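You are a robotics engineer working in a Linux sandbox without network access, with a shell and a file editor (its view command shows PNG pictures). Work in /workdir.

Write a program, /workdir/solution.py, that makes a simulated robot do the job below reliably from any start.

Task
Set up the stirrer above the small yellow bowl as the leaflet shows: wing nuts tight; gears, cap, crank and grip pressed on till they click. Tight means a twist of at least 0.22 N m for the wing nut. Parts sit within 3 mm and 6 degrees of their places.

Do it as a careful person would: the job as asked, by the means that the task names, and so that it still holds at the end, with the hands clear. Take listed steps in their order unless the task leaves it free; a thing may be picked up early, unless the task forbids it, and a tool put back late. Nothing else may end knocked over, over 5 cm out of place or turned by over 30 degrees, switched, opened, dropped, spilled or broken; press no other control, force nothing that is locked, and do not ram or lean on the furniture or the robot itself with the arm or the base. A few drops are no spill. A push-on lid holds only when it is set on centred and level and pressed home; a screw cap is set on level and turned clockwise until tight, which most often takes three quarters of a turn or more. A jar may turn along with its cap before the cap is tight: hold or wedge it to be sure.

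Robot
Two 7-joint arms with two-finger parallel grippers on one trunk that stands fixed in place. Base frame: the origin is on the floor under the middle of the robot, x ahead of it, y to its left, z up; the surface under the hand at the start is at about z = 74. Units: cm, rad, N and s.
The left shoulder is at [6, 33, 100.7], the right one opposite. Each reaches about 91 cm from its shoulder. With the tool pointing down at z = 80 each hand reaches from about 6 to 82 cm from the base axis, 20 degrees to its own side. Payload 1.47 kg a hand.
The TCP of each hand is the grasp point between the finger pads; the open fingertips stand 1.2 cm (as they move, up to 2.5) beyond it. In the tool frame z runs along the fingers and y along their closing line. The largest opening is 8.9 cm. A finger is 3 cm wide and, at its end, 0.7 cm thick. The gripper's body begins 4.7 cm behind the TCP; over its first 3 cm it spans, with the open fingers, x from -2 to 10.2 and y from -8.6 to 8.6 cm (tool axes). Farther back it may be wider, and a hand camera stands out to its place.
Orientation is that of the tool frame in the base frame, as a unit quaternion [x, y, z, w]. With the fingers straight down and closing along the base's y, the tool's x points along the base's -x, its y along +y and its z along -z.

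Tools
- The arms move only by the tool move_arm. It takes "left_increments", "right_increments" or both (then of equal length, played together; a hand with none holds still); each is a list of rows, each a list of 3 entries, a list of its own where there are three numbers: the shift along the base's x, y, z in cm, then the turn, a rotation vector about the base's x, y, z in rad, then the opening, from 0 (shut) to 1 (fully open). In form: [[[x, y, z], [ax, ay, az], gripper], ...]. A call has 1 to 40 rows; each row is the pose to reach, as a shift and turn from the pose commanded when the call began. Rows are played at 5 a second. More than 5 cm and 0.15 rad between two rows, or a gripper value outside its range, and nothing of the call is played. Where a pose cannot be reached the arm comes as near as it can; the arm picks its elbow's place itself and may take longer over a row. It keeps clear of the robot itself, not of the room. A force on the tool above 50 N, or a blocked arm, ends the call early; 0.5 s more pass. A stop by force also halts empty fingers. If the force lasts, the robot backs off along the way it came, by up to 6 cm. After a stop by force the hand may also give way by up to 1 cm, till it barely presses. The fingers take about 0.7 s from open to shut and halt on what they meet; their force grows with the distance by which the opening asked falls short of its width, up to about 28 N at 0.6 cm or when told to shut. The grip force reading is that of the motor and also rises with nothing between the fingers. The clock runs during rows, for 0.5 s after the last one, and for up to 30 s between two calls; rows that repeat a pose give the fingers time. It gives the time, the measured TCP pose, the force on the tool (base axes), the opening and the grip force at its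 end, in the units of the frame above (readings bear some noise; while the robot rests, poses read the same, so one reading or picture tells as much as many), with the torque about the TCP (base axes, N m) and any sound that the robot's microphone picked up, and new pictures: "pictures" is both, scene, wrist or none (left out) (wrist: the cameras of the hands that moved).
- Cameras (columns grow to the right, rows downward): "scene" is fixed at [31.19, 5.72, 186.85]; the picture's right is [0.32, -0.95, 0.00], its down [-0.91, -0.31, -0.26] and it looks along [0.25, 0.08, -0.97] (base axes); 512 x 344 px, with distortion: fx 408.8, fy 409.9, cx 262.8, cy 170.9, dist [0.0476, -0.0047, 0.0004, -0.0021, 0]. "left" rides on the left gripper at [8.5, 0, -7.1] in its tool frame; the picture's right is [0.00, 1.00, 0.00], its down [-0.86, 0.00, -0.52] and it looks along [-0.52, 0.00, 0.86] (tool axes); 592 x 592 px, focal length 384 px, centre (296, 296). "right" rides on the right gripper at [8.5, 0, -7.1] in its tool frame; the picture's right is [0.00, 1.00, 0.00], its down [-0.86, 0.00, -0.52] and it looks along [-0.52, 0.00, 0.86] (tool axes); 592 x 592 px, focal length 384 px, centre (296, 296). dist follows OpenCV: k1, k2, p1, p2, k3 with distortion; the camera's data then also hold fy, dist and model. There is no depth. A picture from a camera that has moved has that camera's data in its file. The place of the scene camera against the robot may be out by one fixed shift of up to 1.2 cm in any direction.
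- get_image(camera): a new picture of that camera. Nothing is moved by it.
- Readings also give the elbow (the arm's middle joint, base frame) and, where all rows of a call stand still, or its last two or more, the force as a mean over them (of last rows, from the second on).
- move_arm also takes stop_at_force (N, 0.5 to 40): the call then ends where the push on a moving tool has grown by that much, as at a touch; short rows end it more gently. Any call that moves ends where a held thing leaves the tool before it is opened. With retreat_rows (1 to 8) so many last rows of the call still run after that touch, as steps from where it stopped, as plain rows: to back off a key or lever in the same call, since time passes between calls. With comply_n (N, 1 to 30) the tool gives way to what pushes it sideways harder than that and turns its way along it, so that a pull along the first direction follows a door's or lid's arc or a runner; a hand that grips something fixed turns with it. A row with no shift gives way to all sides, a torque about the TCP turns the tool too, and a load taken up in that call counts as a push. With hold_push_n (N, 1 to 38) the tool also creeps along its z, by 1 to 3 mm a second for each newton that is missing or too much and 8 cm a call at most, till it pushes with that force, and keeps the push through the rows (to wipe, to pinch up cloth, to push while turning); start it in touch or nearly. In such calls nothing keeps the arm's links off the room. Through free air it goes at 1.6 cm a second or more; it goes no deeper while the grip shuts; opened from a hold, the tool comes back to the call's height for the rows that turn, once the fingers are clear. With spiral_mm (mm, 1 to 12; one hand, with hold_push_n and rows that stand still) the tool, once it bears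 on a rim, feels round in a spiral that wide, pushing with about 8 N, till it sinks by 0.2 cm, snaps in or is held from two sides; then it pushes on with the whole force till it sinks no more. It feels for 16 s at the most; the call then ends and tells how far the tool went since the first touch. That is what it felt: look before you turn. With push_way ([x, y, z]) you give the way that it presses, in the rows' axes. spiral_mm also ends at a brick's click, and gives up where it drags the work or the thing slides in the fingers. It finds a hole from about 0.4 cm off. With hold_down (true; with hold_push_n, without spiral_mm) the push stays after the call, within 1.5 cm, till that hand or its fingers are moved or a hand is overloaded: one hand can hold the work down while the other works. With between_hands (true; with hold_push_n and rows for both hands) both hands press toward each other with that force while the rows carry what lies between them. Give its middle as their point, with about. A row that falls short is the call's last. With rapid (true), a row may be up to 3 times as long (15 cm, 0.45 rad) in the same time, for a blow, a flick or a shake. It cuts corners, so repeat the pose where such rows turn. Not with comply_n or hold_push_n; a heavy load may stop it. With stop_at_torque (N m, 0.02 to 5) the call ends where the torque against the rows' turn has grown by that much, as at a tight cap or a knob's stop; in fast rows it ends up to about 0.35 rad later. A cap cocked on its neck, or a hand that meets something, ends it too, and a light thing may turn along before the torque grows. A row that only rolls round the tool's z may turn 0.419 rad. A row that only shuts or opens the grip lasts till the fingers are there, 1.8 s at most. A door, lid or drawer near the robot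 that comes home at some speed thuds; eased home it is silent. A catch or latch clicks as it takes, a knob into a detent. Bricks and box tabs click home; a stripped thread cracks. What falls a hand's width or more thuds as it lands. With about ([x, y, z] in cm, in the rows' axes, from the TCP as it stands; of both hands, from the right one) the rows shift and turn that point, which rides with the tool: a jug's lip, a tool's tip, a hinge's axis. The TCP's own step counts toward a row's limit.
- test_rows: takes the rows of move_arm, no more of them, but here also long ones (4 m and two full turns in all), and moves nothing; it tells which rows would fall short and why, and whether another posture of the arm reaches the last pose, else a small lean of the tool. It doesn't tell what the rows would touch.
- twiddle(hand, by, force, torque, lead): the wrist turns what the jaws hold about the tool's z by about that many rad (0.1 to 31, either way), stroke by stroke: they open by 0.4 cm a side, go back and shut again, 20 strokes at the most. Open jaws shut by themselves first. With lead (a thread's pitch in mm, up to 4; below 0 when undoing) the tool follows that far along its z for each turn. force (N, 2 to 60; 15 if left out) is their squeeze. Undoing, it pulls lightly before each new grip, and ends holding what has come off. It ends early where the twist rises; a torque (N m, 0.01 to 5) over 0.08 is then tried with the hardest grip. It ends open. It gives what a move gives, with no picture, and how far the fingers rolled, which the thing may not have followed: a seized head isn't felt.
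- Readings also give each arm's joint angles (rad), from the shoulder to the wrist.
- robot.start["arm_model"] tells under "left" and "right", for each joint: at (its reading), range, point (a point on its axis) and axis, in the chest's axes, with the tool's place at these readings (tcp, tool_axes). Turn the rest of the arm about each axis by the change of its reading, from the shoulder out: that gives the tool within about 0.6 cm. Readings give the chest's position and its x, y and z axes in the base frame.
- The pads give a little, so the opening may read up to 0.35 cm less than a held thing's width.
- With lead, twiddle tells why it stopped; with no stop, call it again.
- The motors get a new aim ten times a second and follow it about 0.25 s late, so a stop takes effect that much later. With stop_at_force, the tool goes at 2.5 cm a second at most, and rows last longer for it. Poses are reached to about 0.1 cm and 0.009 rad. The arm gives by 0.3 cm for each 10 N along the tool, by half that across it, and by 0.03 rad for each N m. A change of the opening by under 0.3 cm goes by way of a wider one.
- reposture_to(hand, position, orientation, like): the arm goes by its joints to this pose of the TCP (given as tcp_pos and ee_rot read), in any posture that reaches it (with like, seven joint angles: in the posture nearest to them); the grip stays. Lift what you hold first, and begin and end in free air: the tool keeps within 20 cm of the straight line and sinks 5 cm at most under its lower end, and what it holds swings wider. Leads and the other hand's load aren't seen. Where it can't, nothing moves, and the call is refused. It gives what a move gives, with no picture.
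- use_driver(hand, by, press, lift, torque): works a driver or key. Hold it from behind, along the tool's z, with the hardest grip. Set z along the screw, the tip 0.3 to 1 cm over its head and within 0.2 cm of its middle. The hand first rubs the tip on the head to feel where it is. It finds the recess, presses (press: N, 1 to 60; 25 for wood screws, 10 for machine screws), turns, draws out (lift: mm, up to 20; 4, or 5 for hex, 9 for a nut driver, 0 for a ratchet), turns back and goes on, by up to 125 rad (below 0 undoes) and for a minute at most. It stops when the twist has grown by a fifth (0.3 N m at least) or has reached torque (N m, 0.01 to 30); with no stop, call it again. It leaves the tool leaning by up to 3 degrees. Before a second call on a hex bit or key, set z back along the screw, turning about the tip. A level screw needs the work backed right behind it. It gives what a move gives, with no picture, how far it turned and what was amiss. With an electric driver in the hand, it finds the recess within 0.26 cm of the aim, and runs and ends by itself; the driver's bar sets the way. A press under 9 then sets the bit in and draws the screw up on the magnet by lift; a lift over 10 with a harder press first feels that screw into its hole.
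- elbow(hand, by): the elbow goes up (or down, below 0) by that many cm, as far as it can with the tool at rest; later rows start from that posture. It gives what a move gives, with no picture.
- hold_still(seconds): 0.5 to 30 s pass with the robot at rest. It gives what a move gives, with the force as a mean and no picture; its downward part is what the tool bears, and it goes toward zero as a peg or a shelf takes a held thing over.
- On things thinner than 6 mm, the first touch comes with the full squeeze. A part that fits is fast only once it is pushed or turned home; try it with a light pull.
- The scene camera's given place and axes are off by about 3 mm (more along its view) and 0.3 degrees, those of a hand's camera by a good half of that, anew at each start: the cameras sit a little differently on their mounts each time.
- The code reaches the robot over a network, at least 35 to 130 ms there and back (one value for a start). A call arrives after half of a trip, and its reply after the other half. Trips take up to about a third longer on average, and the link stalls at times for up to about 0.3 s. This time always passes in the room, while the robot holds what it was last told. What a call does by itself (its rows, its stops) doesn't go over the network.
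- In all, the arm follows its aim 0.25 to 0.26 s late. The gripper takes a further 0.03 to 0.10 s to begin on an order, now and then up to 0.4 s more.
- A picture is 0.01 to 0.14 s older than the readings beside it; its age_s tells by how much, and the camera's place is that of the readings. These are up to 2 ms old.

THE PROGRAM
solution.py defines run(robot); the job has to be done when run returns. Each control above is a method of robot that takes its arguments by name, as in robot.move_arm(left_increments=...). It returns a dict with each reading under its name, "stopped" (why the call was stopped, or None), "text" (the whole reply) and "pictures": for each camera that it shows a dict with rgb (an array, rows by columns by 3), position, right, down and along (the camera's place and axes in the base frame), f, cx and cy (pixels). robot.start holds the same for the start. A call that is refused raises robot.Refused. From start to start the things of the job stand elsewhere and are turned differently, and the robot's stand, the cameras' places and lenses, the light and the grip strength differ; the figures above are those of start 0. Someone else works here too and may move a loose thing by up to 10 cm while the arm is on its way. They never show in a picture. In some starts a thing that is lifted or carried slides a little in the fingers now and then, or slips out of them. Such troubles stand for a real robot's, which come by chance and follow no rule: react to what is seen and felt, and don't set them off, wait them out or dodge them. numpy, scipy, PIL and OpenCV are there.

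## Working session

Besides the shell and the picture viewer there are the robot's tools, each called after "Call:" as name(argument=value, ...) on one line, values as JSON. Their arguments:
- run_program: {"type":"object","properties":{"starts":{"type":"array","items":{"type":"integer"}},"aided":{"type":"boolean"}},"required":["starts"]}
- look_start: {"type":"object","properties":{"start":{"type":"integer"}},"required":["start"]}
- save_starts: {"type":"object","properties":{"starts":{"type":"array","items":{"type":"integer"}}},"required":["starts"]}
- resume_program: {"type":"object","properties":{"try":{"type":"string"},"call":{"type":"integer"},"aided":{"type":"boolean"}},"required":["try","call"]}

Start 0 reads:
clock: 0.0
left_tcp_pos: [43.67, 15.31, 105.47]
left_ee_rot: [0.0, 1.0, 0.0, 0.0]
left_ft_force: [0.5, -0.1, -0.9]
left_wrist_torque: [0.02, 0.01, 0.01]
left_gripper_width: 8.88
left_finger_force: 0.1
left_joint angles: [0.703, -0.22, -0.236, 2.016, -0.052, 1.34, -2.656]
left_elbow: [5.69, 35.01, 130.53]
right_tcp_pos: [39.85, -23.51, 107.43]
right_ee_rot: [-0.001, 1.0, 0.0, 0.0]
right_ft_force: [0.5, -0.2, -0.3]
right_wrist_torque: [-0.02, -0.03, -0.01]
right_gripper_width: 8.89
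right_finger_force: 0.0
right_joint angles: [1.339, -0.672, -0.754, 2.126, -0.442, 1.545, -2.424]
right_elbow: [6.08, -48.56, 125.97]
chest position: [0.01, 0.0, 100.7]
chest axes: [[1.0, 0.0004, 0.0], [-0.0004, 1.0, 0.0], [0.0, 0.0, 1.0]]
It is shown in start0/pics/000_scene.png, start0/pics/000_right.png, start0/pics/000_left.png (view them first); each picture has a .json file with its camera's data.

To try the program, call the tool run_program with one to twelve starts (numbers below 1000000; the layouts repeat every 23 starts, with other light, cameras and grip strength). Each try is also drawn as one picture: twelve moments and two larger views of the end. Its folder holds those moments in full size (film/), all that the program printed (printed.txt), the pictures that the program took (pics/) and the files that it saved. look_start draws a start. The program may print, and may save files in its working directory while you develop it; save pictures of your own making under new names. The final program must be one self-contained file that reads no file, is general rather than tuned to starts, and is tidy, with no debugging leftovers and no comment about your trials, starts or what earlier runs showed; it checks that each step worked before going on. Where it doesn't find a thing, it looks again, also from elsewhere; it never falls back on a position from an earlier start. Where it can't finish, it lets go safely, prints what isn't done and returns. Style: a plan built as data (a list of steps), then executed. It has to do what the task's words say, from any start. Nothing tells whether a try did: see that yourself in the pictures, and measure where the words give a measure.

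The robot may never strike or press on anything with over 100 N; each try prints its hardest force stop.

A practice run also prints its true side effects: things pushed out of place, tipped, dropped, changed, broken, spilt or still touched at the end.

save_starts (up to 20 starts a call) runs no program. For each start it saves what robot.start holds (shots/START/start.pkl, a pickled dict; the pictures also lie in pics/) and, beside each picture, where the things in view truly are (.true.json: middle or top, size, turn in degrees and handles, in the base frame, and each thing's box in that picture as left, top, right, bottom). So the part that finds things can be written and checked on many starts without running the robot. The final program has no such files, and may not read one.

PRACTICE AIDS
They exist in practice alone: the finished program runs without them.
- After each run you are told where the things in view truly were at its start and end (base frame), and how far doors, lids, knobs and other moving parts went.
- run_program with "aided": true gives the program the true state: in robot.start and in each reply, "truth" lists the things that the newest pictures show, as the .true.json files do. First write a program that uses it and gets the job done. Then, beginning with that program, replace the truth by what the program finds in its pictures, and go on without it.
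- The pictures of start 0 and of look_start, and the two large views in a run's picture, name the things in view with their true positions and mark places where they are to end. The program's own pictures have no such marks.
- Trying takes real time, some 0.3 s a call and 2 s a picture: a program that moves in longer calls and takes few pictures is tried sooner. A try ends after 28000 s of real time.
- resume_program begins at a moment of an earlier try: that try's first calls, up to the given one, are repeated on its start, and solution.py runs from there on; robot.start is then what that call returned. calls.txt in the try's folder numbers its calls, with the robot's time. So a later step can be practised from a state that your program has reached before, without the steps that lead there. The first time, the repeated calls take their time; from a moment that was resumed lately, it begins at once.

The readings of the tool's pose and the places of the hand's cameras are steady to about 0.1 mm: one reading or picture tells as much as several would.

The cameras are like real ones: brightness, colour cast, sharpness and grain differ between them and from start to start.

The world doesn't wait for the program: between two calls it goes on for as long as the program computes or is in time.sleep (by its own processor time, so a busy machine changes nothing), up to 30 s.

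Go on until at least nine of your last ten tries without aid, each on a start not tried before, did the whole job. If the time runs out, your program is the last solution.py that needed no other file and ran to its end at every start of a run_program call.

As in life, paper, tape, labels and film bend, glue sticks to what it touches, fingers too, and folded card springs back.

```bash
cd /workdir; ls -laR . | head -50; nproc; free -g; python3 -c "import sys, numpy, scipy, cv2, PIL; print(sys.version, numpy.__version__, scipy.__version__, cv2.__version__)"
```

```text
.:
total 16
drwxr-xr-x  4 agent agent 4096 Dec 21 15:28 .
drwxr-xr-x 22 root  root  4096 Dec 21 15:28 ..
drwxr-xr-x  2 agent agent 4096 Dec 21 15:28 pics
drwxr-xr-x  3 agent agent 4096 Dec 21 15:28 start0

./pics:
total 8
drwxr-xr-x 2 agent agent 4096 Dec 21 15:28 .
drwxr-xr-x 4 agent agent 4096 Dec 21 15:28 ..

./start0:
total 12
drwxr-xr-x 3 agent agent 4096 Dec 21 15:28 .
drwxr-xr-x 4 agent agent 4096 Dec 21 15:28 ..
drwxr-xr-x 2 agent agent 4096 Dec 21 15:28 pics

./start0/pics:
total 1120
drwxr-xr-x 2 agent agent   4096 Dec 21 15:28 .
drwxr-xr-x 3 agent agent   4096 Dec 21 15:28 ..
-rw-r--r-- 1 agent agent    194 Jan  1  1970 000_left.json
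-rw-r--r-- 1 agent agent 428563 Jan  1  1970 000_left.png
-rw-r--r-- 1 agent agent    195 Jan  1  1970 000_right.json
-rw-r--r-- 1 agent agent 408504 Jan  1  1970 000_right.png
-rw-r--r-- 1 agent agent    272 Jan  1  1970 000_scene.json
-rw-r--r-- 1 agent agent 284681 Jan  1  1970 000_scene.png
2
               total        used        free      shared  buff/cache   available
Mem:               3           0           3           0           0           3
Swap:              0           0           0
3.13.15 (main, Aug  5 2026, 12:25:43) [GCC 15.3.0] 2.3.5 1.16.1 4.12.0
```

View /workdir/start0/pics/000_scene.png

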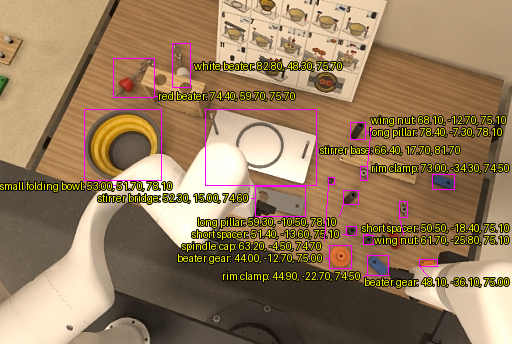

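View /workdir/start0/pics/000_right.png

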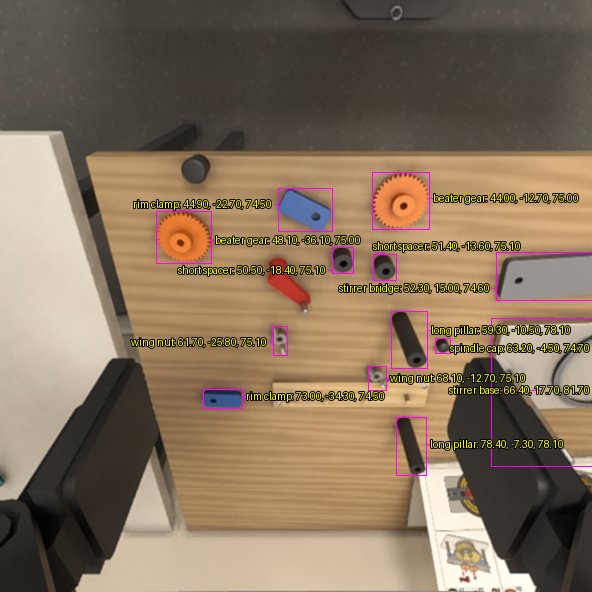

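View /workdir/start0/pics/000_left.png

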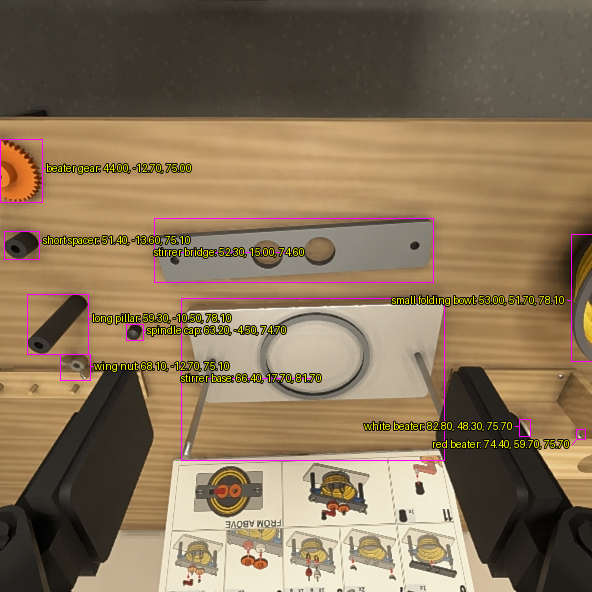

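Call:
save_starts(starts=[0,1,2,3,4,5,6,7,8,9,10,11])

```text
shots/0: start.pkl, pics/000_scene.true.json, pics/000_right.true.json, pics/000_left.true.json
shots/1: start.pkl, pics/000_scene.true.json, pics/000_right.true.json, pics/000_left.true.json
shots/2: start.pkl, pics/000_scene.true.json, pics/000_right.true.json, pics/000_left.true.json
shots/3: start.pkl, pics/000_scene.true.json, pics/000_right.true.json, pics/000_left.true.json
shots/4: start.pkl, pics/000_scene.true.json, pics/000_right.true.json, pics/000_left.true.json
shots/5: start.pkl, pics/000_scene.true.json, pics/000_right.true.json, pics/000_left.true.json
shots/6: start.pkl, pics/000_scene.true.json, pics/000_right.true.json, pics/000_left.true.json
shots/7: start.pkl, pics/000_scene.true.json, pics/000_right.true.json, pics/000_left.true.json
shots/8: start.pkl, pics/000_scene.true.json, pics/000_right.true.json, pics/000_left.true.json
shots/9: start.pkl, pics/000_scene.true.json, pics/000_right.true.json, pics/000_left.true.json
shots/10: start.pkl, pics/000_scene.true.json, pics/000_right.true.json, pics/000_left.true.json
shots/11: start.pkl, pics/000_scene.true.json, pics/000_right.true.json, pics/000_left.true.json
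```

```bash
cd /workdir; cat start0/pics/*.json; echo; ls -R shots | head -30
```

```text
{"position": [35.1, 15.25, 112.59], "right": [-0.0007, 1.0, -0.0005], "down": [0.8556, 0.0009, 0.5176], "along": [0.5176, -0.0001, -0.8556], "f": 384.4, "cx": 296.0, "cy": 296.0, "age_s": 0.044}{"position": [31.4, -23.57, 114.52], "right": [-0.0008, 1.0, -0.0007], "down": [0.8556, 0.0011, 0.5178], "along": [0.5178, -0.0001, -0.8556], "f": 384.4, "cx": 296.0, "cy": 296.0, "age_s": 0.045}{"position": [31.19, 5.72, 186.85], "right": [0.3234, -0.9463, 0.0], "down": [-0.9132, -0.3121, -0.262], "along": [0.248, 0.0847, -0.9651], "f": 408.8, "cx": 262.8, "cy": 170.9, "fy": 409.9, "dist": [0.0476, -0.0047, 0.0004, -0.0021, 0], "model": "radial", "age_s": 0.026}
shots:
0
1
10
11
2
3
4
5
6
7
8
9

shots/0:
pics
start.pkl

shots/0/pics:
000_left.json
000_left.png
000_left.true.json
000_right.json
000_right.png
000_right.true.json
000_scene.json
000_scene.png
000_scene.true.json

shots/1:
```

```bash
cd /workdir; python3 -c "
import json
for c in ['scene','right','left']:
    d=json.load(open(f'shots/0/pics/000_{c}.true.json'))
    print(c, type(d))
    if c=='scene':
        for t in (d if isinstance(d,list) else d.items()): print(t)
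    else:
        print([t['name'] for t in d] if isinstance(d,list) else d.keys())
import pickle
s=pickle.load(open('shots/0/start.pkl','rb'))
for k,v in s.items():
    if k!='pictures': print(k,v)
"
```

```text
scene <class 'dict'>
('time_s', 0.0)
('things', [{'name': 'stirrer base', 'centre': [66.4, 17.7, 81.7], 'size': [30.0, 15.0, 15.4], 'yaw': -88.0, 'tilt': 0, 'foot_top_z': [74.0, 89.4], 'box': [205, 109, 316, 185]}, {'name': 'small folding bowl', 'centre': [53.0, 51.7, 78.1], 'size': [20.2, 20.2, 8.2], 'yaw': 80.0, 'tilt': 0, 'foot_top_z': [74.0, 82.2], 'box': [84, 109, 161, 180]}, {'name': 'stirrer bridge', 'centre': [52.3, 15.0, 74.6], 'size': [29.0, 5.2, 1.2], 'yaw': 94.0, 'tilt': 0, 'foot_top_z': [74.0, 75.2], 'box': [255, 186, 305, 216]}, {'name': 'red beater', 'centre': [74.4, 59.7, 75.7], 'size': [4.0, 4.0, 16.5], 'yaw': -103.0, 'tilt': 85, 'foot_top_z': [72.1, 79.3], 'box': [113, 58, 154, 97]}, {'name': 'long pillar', 'centre': [59.3, -10.5, 78.1], 'size': [2.2, 2.2, 8.1], 'yaw': -44.0, 'tilt': 0, 'foot_top_z': [74.0, 82.1], 'box': [343, 190, 358, 204]}, {'name': 'rim clamp', 'centre': [44.9, -22.7, 74.5], 'size': [5.4, 2.6, 1.0], 'yaw': -117.0, 'tilt': 0, 'foot_top_z': [74.0, 75.0], 'box': [367, 255, 388, 275]}, {'name': 'short spacer', 'centre': [50.5, -18.4, 75.1], 'size': [2.2, 2.2, 2.2], 'yaw': 61.0, 'tilt': 0, 'foot_top_z': [74.0, 76.2], 'box': [363, 235, 373, 244]}, {'name': 'white beater', 'centre': [82.8, 48.3, 75.7], 'size': [4.0, 4.0, 15.6], 'yaw': 130.0, 'tilt': 84, 'foot_top_z': [72.1, 79.2], 'box': [172, 43, 190, 87]}, {'name': 'long pillar', 'centre': [78.4, -7.3, 78.1], 'size': [2.2, 2.2, 8.1], 'yaw': -162.0, 'tilt': 0, 'foot_top_z': [74.0, 82.1], 'box': [350, 122, 365, 139]}, {'name': 'rim clamp', 'centre': [73.0, -34.3, 74.5], 'size': [5.4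, 2.6, 1.0], 'yaw': 87.0, 'tilt': 0, 'foot_top_z': [74.0, 75.0], 'box': [432, 174, 454, 189]}, {'name': 'short spacer', 'centre': [51.4, -13.6, 75.1], 'size': [2.2, 2.2, 2.2], 'yaw': 2.0, 'tilt': 0, 'foot_top_z': [74.0, 76.2], 'box': [346, 226, 356, 235]}, {'name': 'wing nut', 'centre': [61.7, -25.8, 75.1], 'size': [4.2, 1.8, 2.2], 'yaw': 17.0, 'tilt': 0, 'foot_top_z': [74.0, 76.2], 'box': [399, 201, 407, 217]}, {'name': 'wing nut', 'centre': [68.1, -12.7, 75.1], 'size': [4.2, 1.8, 2.2], 'yaw': 38.0, 'tilt': 0, 'foot_top_z': [74.0, 76.2], 'box': [360, 166, 367, 180]}, {'name': 'beater gear', 'centre': [44.0, -12.7, 75.0], 'size': [5.5, 5.5, 2.0], 'yaw': -99.0, 'tilt': 0, 'foot_top_z': [74.0, 76.0], 'box': [329, 245, 351, 268]}, {'name': 'beater gear', 'centre': [48.1, -36.1, 75.0], 'size': [5.5, 5.5, 2.0], 'yaw': -137.0, 'tilt': 0, 'foot_top_z': [74.0, 76.0], 'box': [419, 259, 437, 266]}, {'name': 'spindle cap', 'centre': [63.2, -4.5, 74.7], 'size': [1.6, 1.6, 1.4], 'yaw': 31.0, 'tilt': 0, 'foot_top_z': [74.0, 75.4], 'box': [328, 177, 334, 184]}])
right <class 'dict'>
dict_keys(['time_s', 'things'])
left <class 'dict'>
dict_keys(['time_s', 'things'])
stopped None
text clock: 0.0
left_tcp_pos: [43.67, 15.31, 105.47]
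left_ee_rot: [0.0, 1.0, 0.0, 0.0]
left_ft_force: [0.5, -0.1, -0.9]
left_wrist_torque: [0.02, 0.01, 0.01]
left_gripper_width: 8.88
left_finger_force: 0.1
left_joint angles: [0.703, -0.22, -0.236, 2.016, -0.052, 1.34, -2.656]
left_elbow: [5.69, 35.01, 130.53]
right_tcp_pos: [39.85, -23.51, 107.43]
right_ee_rot: [-0.001, 1.0, 0.0, 0.0]
right_ft_force: [0.5, -0.2, -0.3]
right_wrist_torque: [-0.02, -0.03, -0.01]
right_gripper_width: 8.89
right_finger_force: 0.0
right_joint angles: [1.339, -0.672, -0.754, 2.126, -0.442, 1.545, -2.424]
right_elbow: [6.08, -48.56, 125.97]
chest position: [0.01, 0.0, 100.7]
chest axes: [[1.0, 0.0004, 0.0], [-0.0004, 1.0, 0.0], [0.0, 0.0, 1.0]]
clock 0.0
left_tcp_pos [43.67, 15.31, 105.47]
left_ee_rot [0.0, 1.0, 0.0, 0.0]
left_ft_force [0.5, -0.1, -0.9]
left_wrist_torque [0.02, 0.01, 0.01]
left_gripper_width 8.88
left_finger_force 0.1
left_joint angles [0.703, -0.22, -0.236, 2.016, -0.052, 1.34, -2.656]
left_elbow [5.69, 35.01, 130.53]
right_tcp_pos [39.85, -23.51, 107.43]
right_ee_rot [-0.001, 1.0, 0.0, 0.0]
right_ft_force [0.5, -0.2, -0.3]
right_wrist_torque [-0.02, -0.03, -0.01]
right_gripper_width 8.89
right_finger_force 0.0
right_joint angles [1.339, -0.672, -0.754, 2.126, -0.442, 1.545, -2.424]
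right_elbow [6.08, -48.56, 125.97]
chest position [0.01, 0.0, 100.7]
chest axes [[1.0, 0.0004, 0.0], [-0.0004, 1.0, 0.0], [0.0, 0.0, 1.0]]
arm_model {'left': {'at': [0.70284, -0.22026, -0.2351, 2.01533, -0.05236, 1.34094, -2.65604], 'range': [[-3.05433, 3.05433], [-2.02458, 2.05949], [-3.05433, 3.05433], [-0.05236, 3.15905], [-3.05433, 3.05433], [-1.65806, 3.10669], [-3.05433, 3.05433]], 'point': [[6.0, 33.0, 0.0], [6.0, 33.0, 0.0], [1.12, 37.14, 28.59], [5.71, 34.85, 29.71], [36.96, 18.84, 29.44], [36.96, 18.84, 29.44], [43.68, 15.29, 19.74]], 'axis': [[0.0, 0.0, -1.0], [0.6464, 0.763, 0.0], [0.1667, -0.1412, -0.9758], [0.4551, 0.889, -0.0509], [-0.8614, 0.454, 0.2279], [0.4663, 0.8846, 0.0], [0.0, -0.0001, 1.0]], 'slides': [False, False, False, False, False, False, False], 'tcp': [43.68, 15.29, 4.76], 'tool_axes': [[-1.0, -0.0004, 0.0], [-0.0004, 1.0, 0.0001], [0.0, 0.0001, -1.0]]}, 'right': {'at': [1.33902, -0.67178, -0.75451, 2.12511, -0.4407, 1.54409, -2.42496], 'range': [[-3.05433, 3.05433], [-2.02458, 2.05949], [-3.05433, 3.05433], [-0.05236, 3.15905], [-3.05433, 3.05433], [-1.65806, 3.10669], [-3.05433, 3.05433]], 'point': [[6.0, -33.0, 0.0], [6.0, -33.0, 0.0], [1.81, -50.75, 22.93], [6.0, -48.66, 25.31], [34.11, -28.52, 31.42], [34.11, -28.52, 31.42], [39.84, -23.53, 21.72]], 'axis': [[0.0, 0.0, 1.0], [-0.9733, 0.2296, 0.0], [-0.1429, -0.6057, 0.7827], [-0.5861, 0.6891, 0.4262], [0.7534, 0.6571, -0.0264], [-0.6573, 0.7536, -0.0002], [0.0003, 0.0, -1.0]], 'slides': [False, False, False, False, False, False, False], 'tcp': [39.85, -23.53, 6.74], 'tool_axes': [[-1.0, -0.0005, -0.0003], [-0.0005, 1.0, 0.0], [0.0003, 0.0, -1.0]]}}
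```

```bash
cd /workdir; python3 -c "
from PIL import Image
ims=[Image.open(f'shots/{i}/pics/000_scene.png') for i in range(12)]
W=Image.new('RGB',(512*3,344*4))
for i,im in enumerate(ims): W.paste(im,(512*(i%3),344*(i//3)))
W.save('pics/scenes.png')
"
```

```text
(no output)
```

View /workdir/pics/scenes.png

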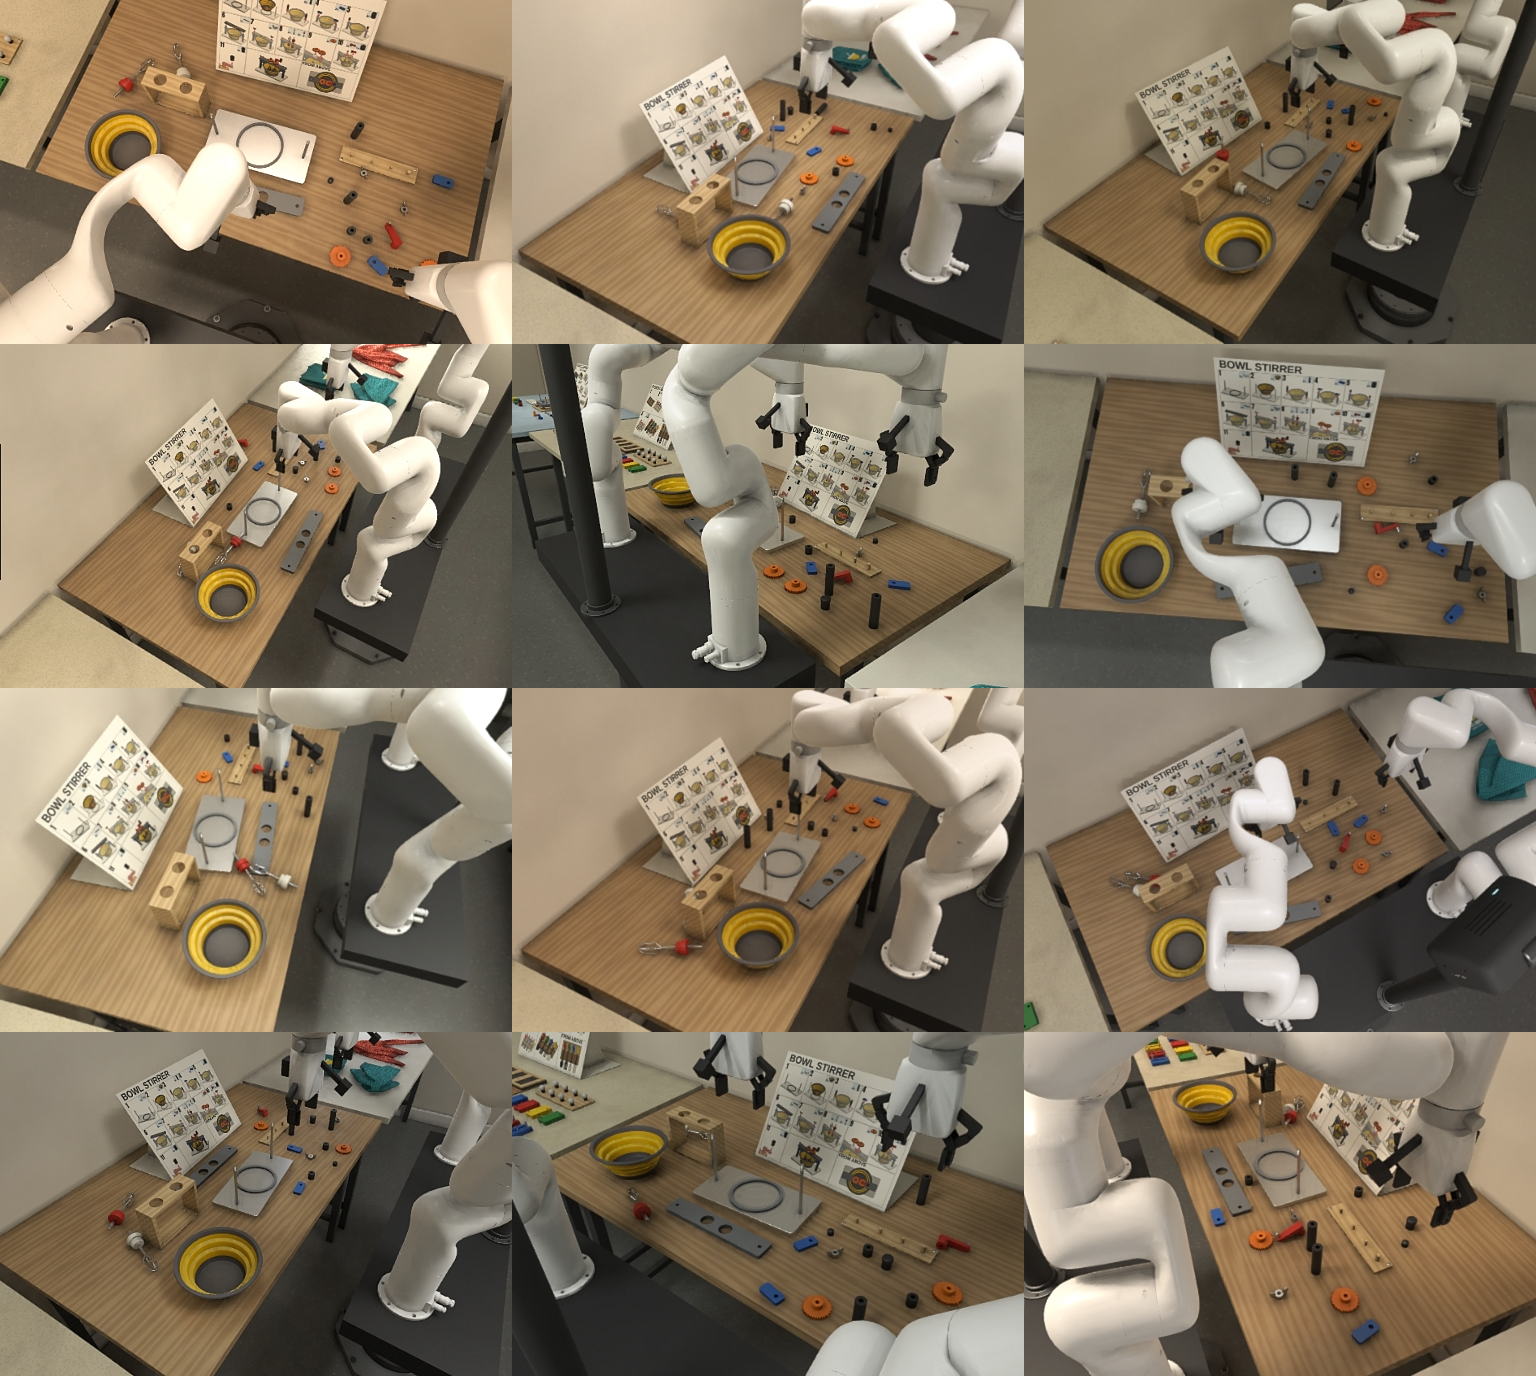

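Call:
save_starts(starts=[12,13,14,15,16,17,18,19,20,21,22,23,24,25])

```text
shots/12: start.pkl, pics/000_scene.true.json, pics/000_right.true.json, pics/000_left.true.json
shots/13: start.pkl, pics/000_scene.true.json, pics/000_right.true.json, pics/000_left.true.json
shots/14: start.pkl, pics/000_scene.true.json, pics/000_right.true.json, pics/000_left.true.json
shots/15: start.pkl, pics/000_scene.true.json, pics/000_right.true.json, pics/000_left.true.json
shots/16: start.pkl, pics/000_scene.true.json, pics/000_right.true.json, pics/000_left.true.json
shots/17: start.pkl, pics/000_scene.true.json, pics/000_right.true.json, pics/000_left.true.json
shots/18: start.pkl, pics/000_scene.true.json, pics/000_right.true.json, pics/000_left.true.json
shots/19: start.pkl, pics/000_scene.true.json, pics/000_right.true.json, pics/000_left.true.json
shots/20: start.pkl, pics/000_scene.true.json, pics/000_right.true.json, pics/000_left.true.json
shots/21: start.pkl, pics/000_scene.true.json, pics/000_right.true.json, pics/000_left.true.json
shots/22: start.pkl, pics/000_scene.true.json, pics/000_right.true.json, pics/000_left.true.json
shots/23: start.pkl, pics/000_scene.true.json, pics/000_right.true.json, pics/000_left.true.json
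shots/24: start.pkl, pics/000_scene.true.json, pics/000_right.true.json, pics/000_left.true.json
shots/25: start.pkl, pics/000_scene.true.json, pics/000_right.true.json, pics/000_left.true.json
```

```bash
cd /workdir; mkdir -p dev; cat > dev/truth.py <<'E'
import json,sys,pickle
def things(i):
    out=[]
    for c in ['scene','right','left']:
        d=json.load(open(f'/workdir/shots/{i}/pics/000_{c}.true.json'))
        for t in d['things']:
            if not any(o['name']==t['name'] and o['centre']==t['centre'] for o in out): out.append(t)
    return out
E
python3 -c "
import sys; sys.path.insert(0,'dev')
from truth import *
import collections
S=collections.defaultdict(set)
for i in range(26):
    T=things(i)
    s=pickle.load(open(f'shots/{i}/start.pkl','rb'))
    for t in T: S[t['name']].add((tuple(t['size']),t['tilt'],tuple(k for k in t if k not in ('name','centre','size','yaw','tilt','foot_top_z','box'))))
    print(i,len(T),s['left_tcp_pos'],s['right_tcp_pos'],s['chest position'],[(t['name'][:9],t['centre'],t['yaw'],t['tilt']) for t in T if t['name'] in ('stirrer base',)])
for k,v in S.items(): print(k,v)
"
```

```text
0 16 [43.67, 15.31, 105.47] [39.85, -23.51, 107.43] [0.01, 0.0, 100.7] [('stirrer b', [66.4, 17.7, 81.7], -88.0, 0)]
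1 16 [44.39, 22.02, 105.12] [41.57, -20.33, 105.32] [0.01, -0.02, 100.72] [('stirrer b', [62.9, 22.0, 81.7], -85.0, 0)]
2 16 [44.34, 13.21, 98.4] [42.63, -18.02, 101.68] [-0.0, -0.01, 100.69] [('stirrer b', [47.8, 17.7, 81.7], -97.0, 0)]
3 16 [44.27, 13.5, 98.61] [41.98, -19.49, 106.63] [-0.01, -0.0, 100.7] [('stirrer b', [50.0, 20.0, 81.7], -90.0, 0)]
4 16 [46.25, -1.97, 103.92] [44.95, -43.41, 107.43] [-0.01, 0.0, 100.7] [('stirrer b', [44.0, 10.5, 81.7], -90.0, 0)]
5 16 [49.47, 43.78, 100.62] [45.98, -5.15, 99.72] [0.0, 0.01, 100.7] [('stirrer b', [52.2, 30.6, 81.7], -91.0, 0)]
6 16 [42.19, 19.05, 103.71] [43.64, -26.48, 106.7] [-0.01, 0.02, 100.69] [('stirrer b', [61.0, 17.9, 81.7], -82.0, 0)]
7 16 [42.75, 17.75, 101.42] [41.43, -20.61, 104.97] [-0.0, -0.0, 100.71] [('stirrer b', [49.5, 15.7, 81.7], -87.0, 0)]
8 16 [45.29, 9.51, 104.09] [40.83, -28.41, 106.1] [0.0, 0.01, 100.71] [('stirrer b', [44.7, 14.3, 81.7], -90.0, 0)]
9 16 [43.07, 16.92, 103.79] [49.24, -26.88, 100.81] [0.01, 0.01, 100.72] [('stirrer b', [57.8, 15.7, 81.7], 97.0, 0)]
10 16 [43.77, 15.09, 105.55] [44.12, -22.0, 105.77] [0.01, 0.0, 100.68] [('stirrer b', [50.3, 17.1, 81.7], -86.0, 0)]
11 16 [44.67, 12.17, 103.87] [54.16, -33.65, 102.29] [0.0, -0.02, 100.71] [('stirrer b', [50.0, 15.0, 81.7], -90.0, 0)]
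12 16 [44.33, 13.3, 100.18] [47.66, -25.39, 100.71] [0.0, 0.01, 100.69] [('stirrer b', [55.0, 15.0, 81.7], -90.0, 0)]
13 16 [58.02, 31.62, 100.78] [43.61, -15.54, 105.93] [-0.01, 0.02, 100.7] [('stirrer b', [52.9, 30.4, 81.7], -93.0, 0)]
14 16 [48.67, 41.38, 107.58] [45.87, -6.22, 99.01] [0.01, -0.0, 100.69] [('stirrer b', [50.0, 25.0, 81.7], -90.0, 0)]
15 16 [40.33, 22.73, 103.84] [44.41, -12.99, 102.04] [0.01, -0.01, 100.7] [('stirrer b', [54.3, 18.9, 81.7], -90.0, 0)]
16 16 [45.04, 28.15, 103.28] [44.47, -12.87, 100.03] [0.0, 0.01, 100.71] [('stirrer b', [51.6, 27.1, 81.7], 89.0, 0)]
17 16 [42.0, 19.44, 107.35] [42.62, -18.06, 102.91] [0.0, 0.01, 100.7] [('stirrer b', [54.7, 21.9, 81.7], 87.0, 0)]
18 16 [41.79, 19.9, 102.05] [43.93, -14.6, 104.69] [0.0, 0.01, 100.7] [('stirrer b', [64.1, 23.6, 81.7], 90.0, 0)]
19 16 [42.48, 18.35, 108.14] [43.15, -16.74, 100.37] [0.01, -0.0, 100.7] [('stirrer b', [50.0, 20.0, 81.7], -90.0, 0)]
20 16 [41.77, 19.92, 101.74] [44.04, -14.28, 106.14] [-0.0, -0.01, 100.7] [('stirrer b', [50.0, 30.0, 81.7], -90.0, 0)]
21 16 [43.9, 14.67, 101.61] [41.83, -19.79, 101.46] [0.0, -0.01, 100.7] [('stirrer b', [50.0, 20.0, 81.7], -90.0, 0)]
22 16 [36.89, 13.18, 108.98] [41.12, -21.22, 105.6] [-0.01, -0.02, 100.68] [('stirrer b', [60.0, 10.0, 81.7], -90.0, 0)]
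23 16 [43.38, 16.14, 106.12] [48.2, -24.17, 101.5] [0.01, -0.01, 100.7] [('stirrer b', [66.4, 17.7, 81.7], -88.0, 0)]
24 16 [42.42, 18.47, 105.03] [41.77, -19.92, 104.54] [-0.0, -0.0, 100.71] [('stirrer b', [62.9, 22.0, 81.7], -85.0, 0)]
25 16 [42.78, 17.68, 105.73] [42.68, -26.59, 108.99] [0.0, 0.01, 100.71] [('stirrer b', [47.8, 17.7, 81.7], -97.0, 0)]
stirrer base {((30.0, 15.0, 15.4), 0, ())}
small folding bowl {((20.2, 20.2, 8.2), 0, ())}
stirrer bridge {((29.0, 5.2, 1.2), 0, ())}
red beater {((4.0, 4.0, 16.5), 96, ()), ((4.0, 4.0, 16.5), 87, ()), ((4.0, 4.0, 16.5), 3, ()), ((4.0, 4.0, 16.5), 85, ()), ((4.0, 4.0, 16.5), 86, ())}
long pillar {((2.2, 2.2, 8.1), 0, ()), ((2.2, 2.2, 8.1), 90, ())}
rim clamp {((5.4, 2.6, 1.0), 0, ())}
short spacer {((2.2, 2.2, 2.2), 0, ())}
white beater {((4.0, 4.0, 15.6), 84, ()), ((4.0, 4.0, 15.6), 95, ()), ((4.0, 4.0, 15.6), 85, ()), ((4.0, 4.0, 15.6), 87, ()), ((4.0, 4.0, 15.6), 88, ()), ((4.0, 4.0, 15.6), 86, ())}
wing nut {((4.2, 1.8, 2.2), 0, ())}
beater gear {((5.5, 5.5, 2.0), 0, ())}
spindle cap {((1.6, 1.6, 1.4), 0, ())}
stirrer crank {((6.9, 2.2, 4.3), 21, ()), ((6.9, 2.2, 4.3), 22, ())}
```

```bash
cd /workdir; cat > solution.py <<'E'
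import numpy as np
from scipy.spatial.transform import Rotation as Rot
from PIL import Image

def goto(robot, st, hand, pos, R, g, pictures="wrist"):
    p0=np.array(st[hand+'_tcp_pos']); R0=Rot.from_quat(st[hand+'_ee_rot'])
    d=np.array(pos)-p0; rv=(R*R0.inv()).as_rotvec()
    n=int(max(1,np.ceil(np.linalg.norm(d)/4),np.ceil(np.linalg.norm(rv)/0.13)))
    rows=[[(d*(i+1)/n).tolist(),(rv*(i+1)/n).tolist(),g] for i in range(n)]
    rows+= [rows[-1]]*2
    r=robot.move_arm(**{hand+'_increments':rows},pictures=pictures)
    print(r['text'])
    return r
DOWN=Rot.from_quat([0,1,0,0])
def run(robot):
    st=robot.start
    print([ (t['name'],t['centre']) for t in st['truth']])
    print(dir(robot))
    R=Rot.from_rotvec([0,-0.45,0])*DOWN
    st=goto(robot,st,'left',[66,17,103],R,1)
    st=goto(robot,st,'left',[76,27,100],R,1)
    st=goto(robot,st,'left',[76,17,100],R,1)
    st=goto(robot,st,'left',[76,7,100],R,1)
    print(st['truth'])
E
```

```text
(no output)
```

Call:
run_program(starts=[0], aided=true)

```text
start 0: the program ran to its end; ended at 7 s after 4 calls; force stops 0; side effects: none; picture: runs/003_start0/film.png
truly, at the start (base frame, cm): stirrer base middle [66.4, 17.7, 81.7], turned -88.0 degrees; small folding bowl middle [53.0, 51.7, 78.1], turned 80.0 degrees; stirrer bridge middle [52.3, 15.0, 74.6], turned 94.0 degrees; red beater middle [74.4, 59.7, 75.7], turned -103.0 degrees; long pillar middle [59.3, -10.5, 78.1], turned -44.0 degrees; rim clamp middle [44.9, -22.7, 74.5], turned -117.0 degrees; short spacer middle [50.5, -18.4, 75.1], turned 61.0 degrees; white beater middle [82.8, 48.3, 75.7], turned 130.0 degrees; long pillar middle [78.4, -7.3, 78.1], turned -162.0 degrees; rim clamp middle [73.0, -34.3, 74.5],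 turned 87.0 degrees; short spacer middle [51.4, -13.6, 75.1], turned 2.0 degrees; wing nut middle [61.7, -25.8, 75.1], turned 17.0 degrees; wing nut middle [68.1, -12.7, 75.1], turned 38.0 degrees; beater gear middle [44.0, -12.7, 75.0], turned -99.0 degrees; beater gear middle [48.1, -36.1, 75.0], turned -137.0 degrees; spindle cap middle [63.2, -4.5, 74.7], turned 31.0 degrees
truly, at the end (base frame, cm): stirrer base middle [66.4, 17.7, 81.7], turned -88.0 degrees; small folding bowl middle [53.0, 51.7, 78.1], turned 80.0 degrees; stirrer bridge middle [52.3, 15.0, 74.6], turned 94.0 degrees; red beater middle [74.4, 59.7, 75.7], turned -103.0 degrees; long pillar middle [59.3, -10.5, 78.1], turned -44.0 degrees; rim clamp middle [44.9, -22.7, 74.5], turned -117.0 degrees; short spacer middle [50.5, -18.4, 75.1], turned 61.0 degrees; white beater middle [82.8, 48.3, 75.7], turned 130.0 degrees; long pillar middle [78.4, -7.3, 78.1], turned -162.0 degrees; rim clamp middle [73.0, -34.3, 74.5], turned 87.0 degrees; short spacer middle [51.4, -13.6, 75.1], turned 2.0 degrees; wing nut middle [61.7, -25.8, 75.1], turned 17.0 degrees; wing nut middle [68.1, -12.7, 75.1], turned 38.0 degrees; beater gear middle [44.0, -12.7, 75.0], turned -99.0 degrees; beater gear middle [48.1, -36.1, 75.0], turned -137.0 degrees; spindle cap middle [63.2, -4.5, 74.7], turned 31.0 degrees
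st_torque: [0.01, -0.01, -0.04]
right_gripper_width: 8.89
right_finger_force: 0.1
right_joint angles: [1.339, -0.672, -0.754, 2.126, -0.44, 1.545, -2.426]
right_elbow: [5.76, -48.73, 125.84]
left joints allow a turn about the tool's z of: [0.524, -6.109]
chest position: [0.01, 0.0, 100.7]
chest axes: [[1.0, 0.0, 0.0], [0.0, 1.0, 0.0], [0.0, 0.0, 1.0]]
[{'name': 'stirrer base', 'centre': [66.4, 17.7, 81.7], 'size': [30.0, 15.0, 15.4], 'yaw': -88.0, 'tilt': 0, 'foot_top_z': [74.0, 89.4]}, {'name': 'small folding bowl', 'centre': [53.0, 51.7, 78.1], 'size': [20.2, 20.2, 8.2], 'yaw': 80.0, 'tilt': 0, 'foot_top_z': [74.0, 82.2]}, {'name': 'stirrer bridge', 'centre': [52.3, 15.0, 74.6], 'size': [29.0, 5.2, 1.2], 'yaw': 94.0, 'tilt': 0, 'foot_top_z': [74.0, 75.2]}, {'name': 'red beater', 'centre': [74.4, 59.7, 75.7], 'size': [4.0, 4.0, 16.5], 'yaw': -103.0, 'tilt': 85, 'foot_top_z': [72.1, 79.3]}, {'name': 'long pillar', 'centre': [59.3, -10.5, 78.1], 'size': [2.2, 2.2, 8.1], 'yaw': -44.0, 'tilt': 0, 'foot_top_z': [74.0, 82.1]}, {'name': 'rim clamp', 'centre': [44.9, -22.7, 74.5], 'size': [5.4, 2.6, 1.0], 'yaw': -117.0, 'tilt': 0, 'foot_top_z': [74.0, 75.0]}, {'name': 'short spacer', 'centre': [50.5, -18.4, 75.1], 'size': [2.2, 2.2, 2.2], 'yaw': 61.0, 'tilt': 0, 'foot_top_z': [74.0, 76.2]}, {'name': 'white beater', 'centre': [82.8, 48.3, 75.7], 'size': [4.0, 4.0, 15.6], 'yaw': 130.0, 'tilt': 84, 'foot_top_z': [72.1, 79.2]}, {'name': 'long pillar', 'centre': [78.4, -7.3, 78.1], 'size': [2.2, 2.2, 8.1], 'yaw': -162.0, 'tilt': 0, 'foot_top_z': [74.0, 82.1]}, {'name': 'rim clamp', 'centre': [73.0, -34.3, 74.5], 'size': [5.4, 2.6, 1.0], 'yaw': 87.0, 'tilt': 0, 'foot_top_z': [74.0, 75.0]}, {'name': 'short spacer', 'centre': [51.4, -13.6, 75.1], 'size': [2.2, 2.2, 2.2], 'yaw': 2.0, 'tilt':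 0, 'foot_top_z': [74.0, 76.2]}, {'name': 'wing nut', 'centre': [61.7, -25.8, 75.1], 'size': [4.2, 1.8, 2.2], 'yaw': 17.0, 'tilt': 0, 'foot_top_z': [74.0, 76.2]}, {'name': 'wing nut', 'centre': [68.1, -12.7, 75.1], 'size': [4.2, 1.8, 2.2], 'yaw': 38.0, 'tilt': 0, 'foot_top_z': [74.0, 76.2]}, {'name': 'beater gear', 'centre': [44.0, -12.7, 75.0], 'size': [5.5, 5.5, 2.0], 'yaw': -99.0, 'tilt': 0, 'foot_top_z': [74.0, 76.0]}, {'name': 'beater gear', 'centre': [48.1, -36.1, 75.0], 'size': [5.5, 5.5, 2.0], 'yaw': -137.0, 'tilt': 0, 'foot_top_z': [74.0, 76.0]}, {'name': 'spindle cap', 'centre': [63.2, -4.5, 74.7], 'size': [1.6, 1.6, 1.4], 'yaw': 31.0, 'tilt': 0, 'foot_top_z': [74.0, 75.4]}]
```

```bash
cd /workdir; ls -R runs/003_start0; head -c 1800 runs/003_start0/printed.txt | tail -c 1000; grep -n "^\['" runs/003_start0/printed.txt | head -2; cat runs/003_start0/calls.txt; python3 -c "
from PIL import Image
import glob
fs=sorted(glob.glob('runs/003_start0/pics/*left.png'))
print(fs)
ims=[Image.open(f).rotate(180) for f in fs[-4:]]
W=Image.new('RGB',(592*2,592*2))
for i,im in enumerate(ims): W.paste(im,(592*(i%2),592*(i//2)))
W.save('pics/a.png')
"
```

```text
runs/003_start0:
calls.txt
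film
film.png
pics
printed.txt
solution.py

runs/003_start0/film:
00_0s.png
01_0s.png
02_0s.png
03_6s.png
04_6s.png
05_6s.png
06_6s.png
07_6s.png
08_6s.png
09_7s.png
10_7s.png
11_7s.png

runs/003_start0/pics:
000_left.json
000_left.png
000_right.json
000_right.png
000_scene.json
000_scene.png
001_left.json
001_left.png
002_left.json
002_left.png
003_left.json
003_left.png
005_left.json
005_left.png
__', '__init__', '__init_subclass__', '__le__', '__lt__', '__module__', '__ne__', '__new__', '__reduce__', '__reduce_ex__', '__repr__', '__setattr__', '__sizeof__', '__static_attributes__', '__str__', '__subclasshook__', '__weakref__', '_answer', '_n', 'start']
clock: 2.2
left_tcp_pos: [65.92, 16.78, 102.97]
left_ee_rot: [0.0, 0.975, -0.001, 0.222]
left_ft_force: [0.4, 0.0, 0.3]
left_mean force: [0.83, -0.3, 0.2]
left_wrist_torque: [0.01, -0.02, 0.0]
left_gripper_width: 8.88
left_finger_force: 0.1
left_joint angles: [0.579, 0.187, -0.304, 1.799, -0.101, 0.735, -2.787]
left_elbow: [15.55, 28.63, 128.68]
right_tcp_pos: [39.85, -23.52, 107.43]
right_ee_rot: [0.0, 1.0, 0.0, 0.0]
right_ft_force: [0.4, -0.3, -0.9]
right_mean force: [-0.01, 0.22, 0.07]
right_wrist_torque: [0.04, -0.02, -0.02]
right_gripper_width: 8.89
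right_finger_force: 0.0
right_joint angles: [1.339, -0.672, -0.754, 2.124, -0.44, 1.545, -2.426]
right_elbow: [6.14, -48.67, 126.04]
left joints allow a turn about the tool's z 2:['Refused', '__class__', '__delattr__', '__dict__', '__dir__', '__doc__', '__eq__', '__firstlineno__', '__format__', '__ge__', '__getattr__', '__getattribute__', '__getstate__', '__gt__', '__hash__', '__init__', '__init_subclass__', '__le__', '__lt__', '__module__', '__ne__', '__new__', '__reduce__', '__reduce_ex__', '__repr__', '__setattr__', '__sizeof__', '__static_attributes__', '__str__', '__subclasshook__', '__weakref__', '_answer', '_n', 'start']
1 2.2 s move_arm
2 4.0 s move_arm
3 5.7 s move_arm
4 7.3 s move_arm
['runs/003_start0/pics/000_left.png', 'runs/003_start0/pics/001_left.png', 'runs/003_start0/pics/002_left.png', 'runs/003_start0/pics/003_left.png', 'runs/003_start0/pics/005_left.png']
```

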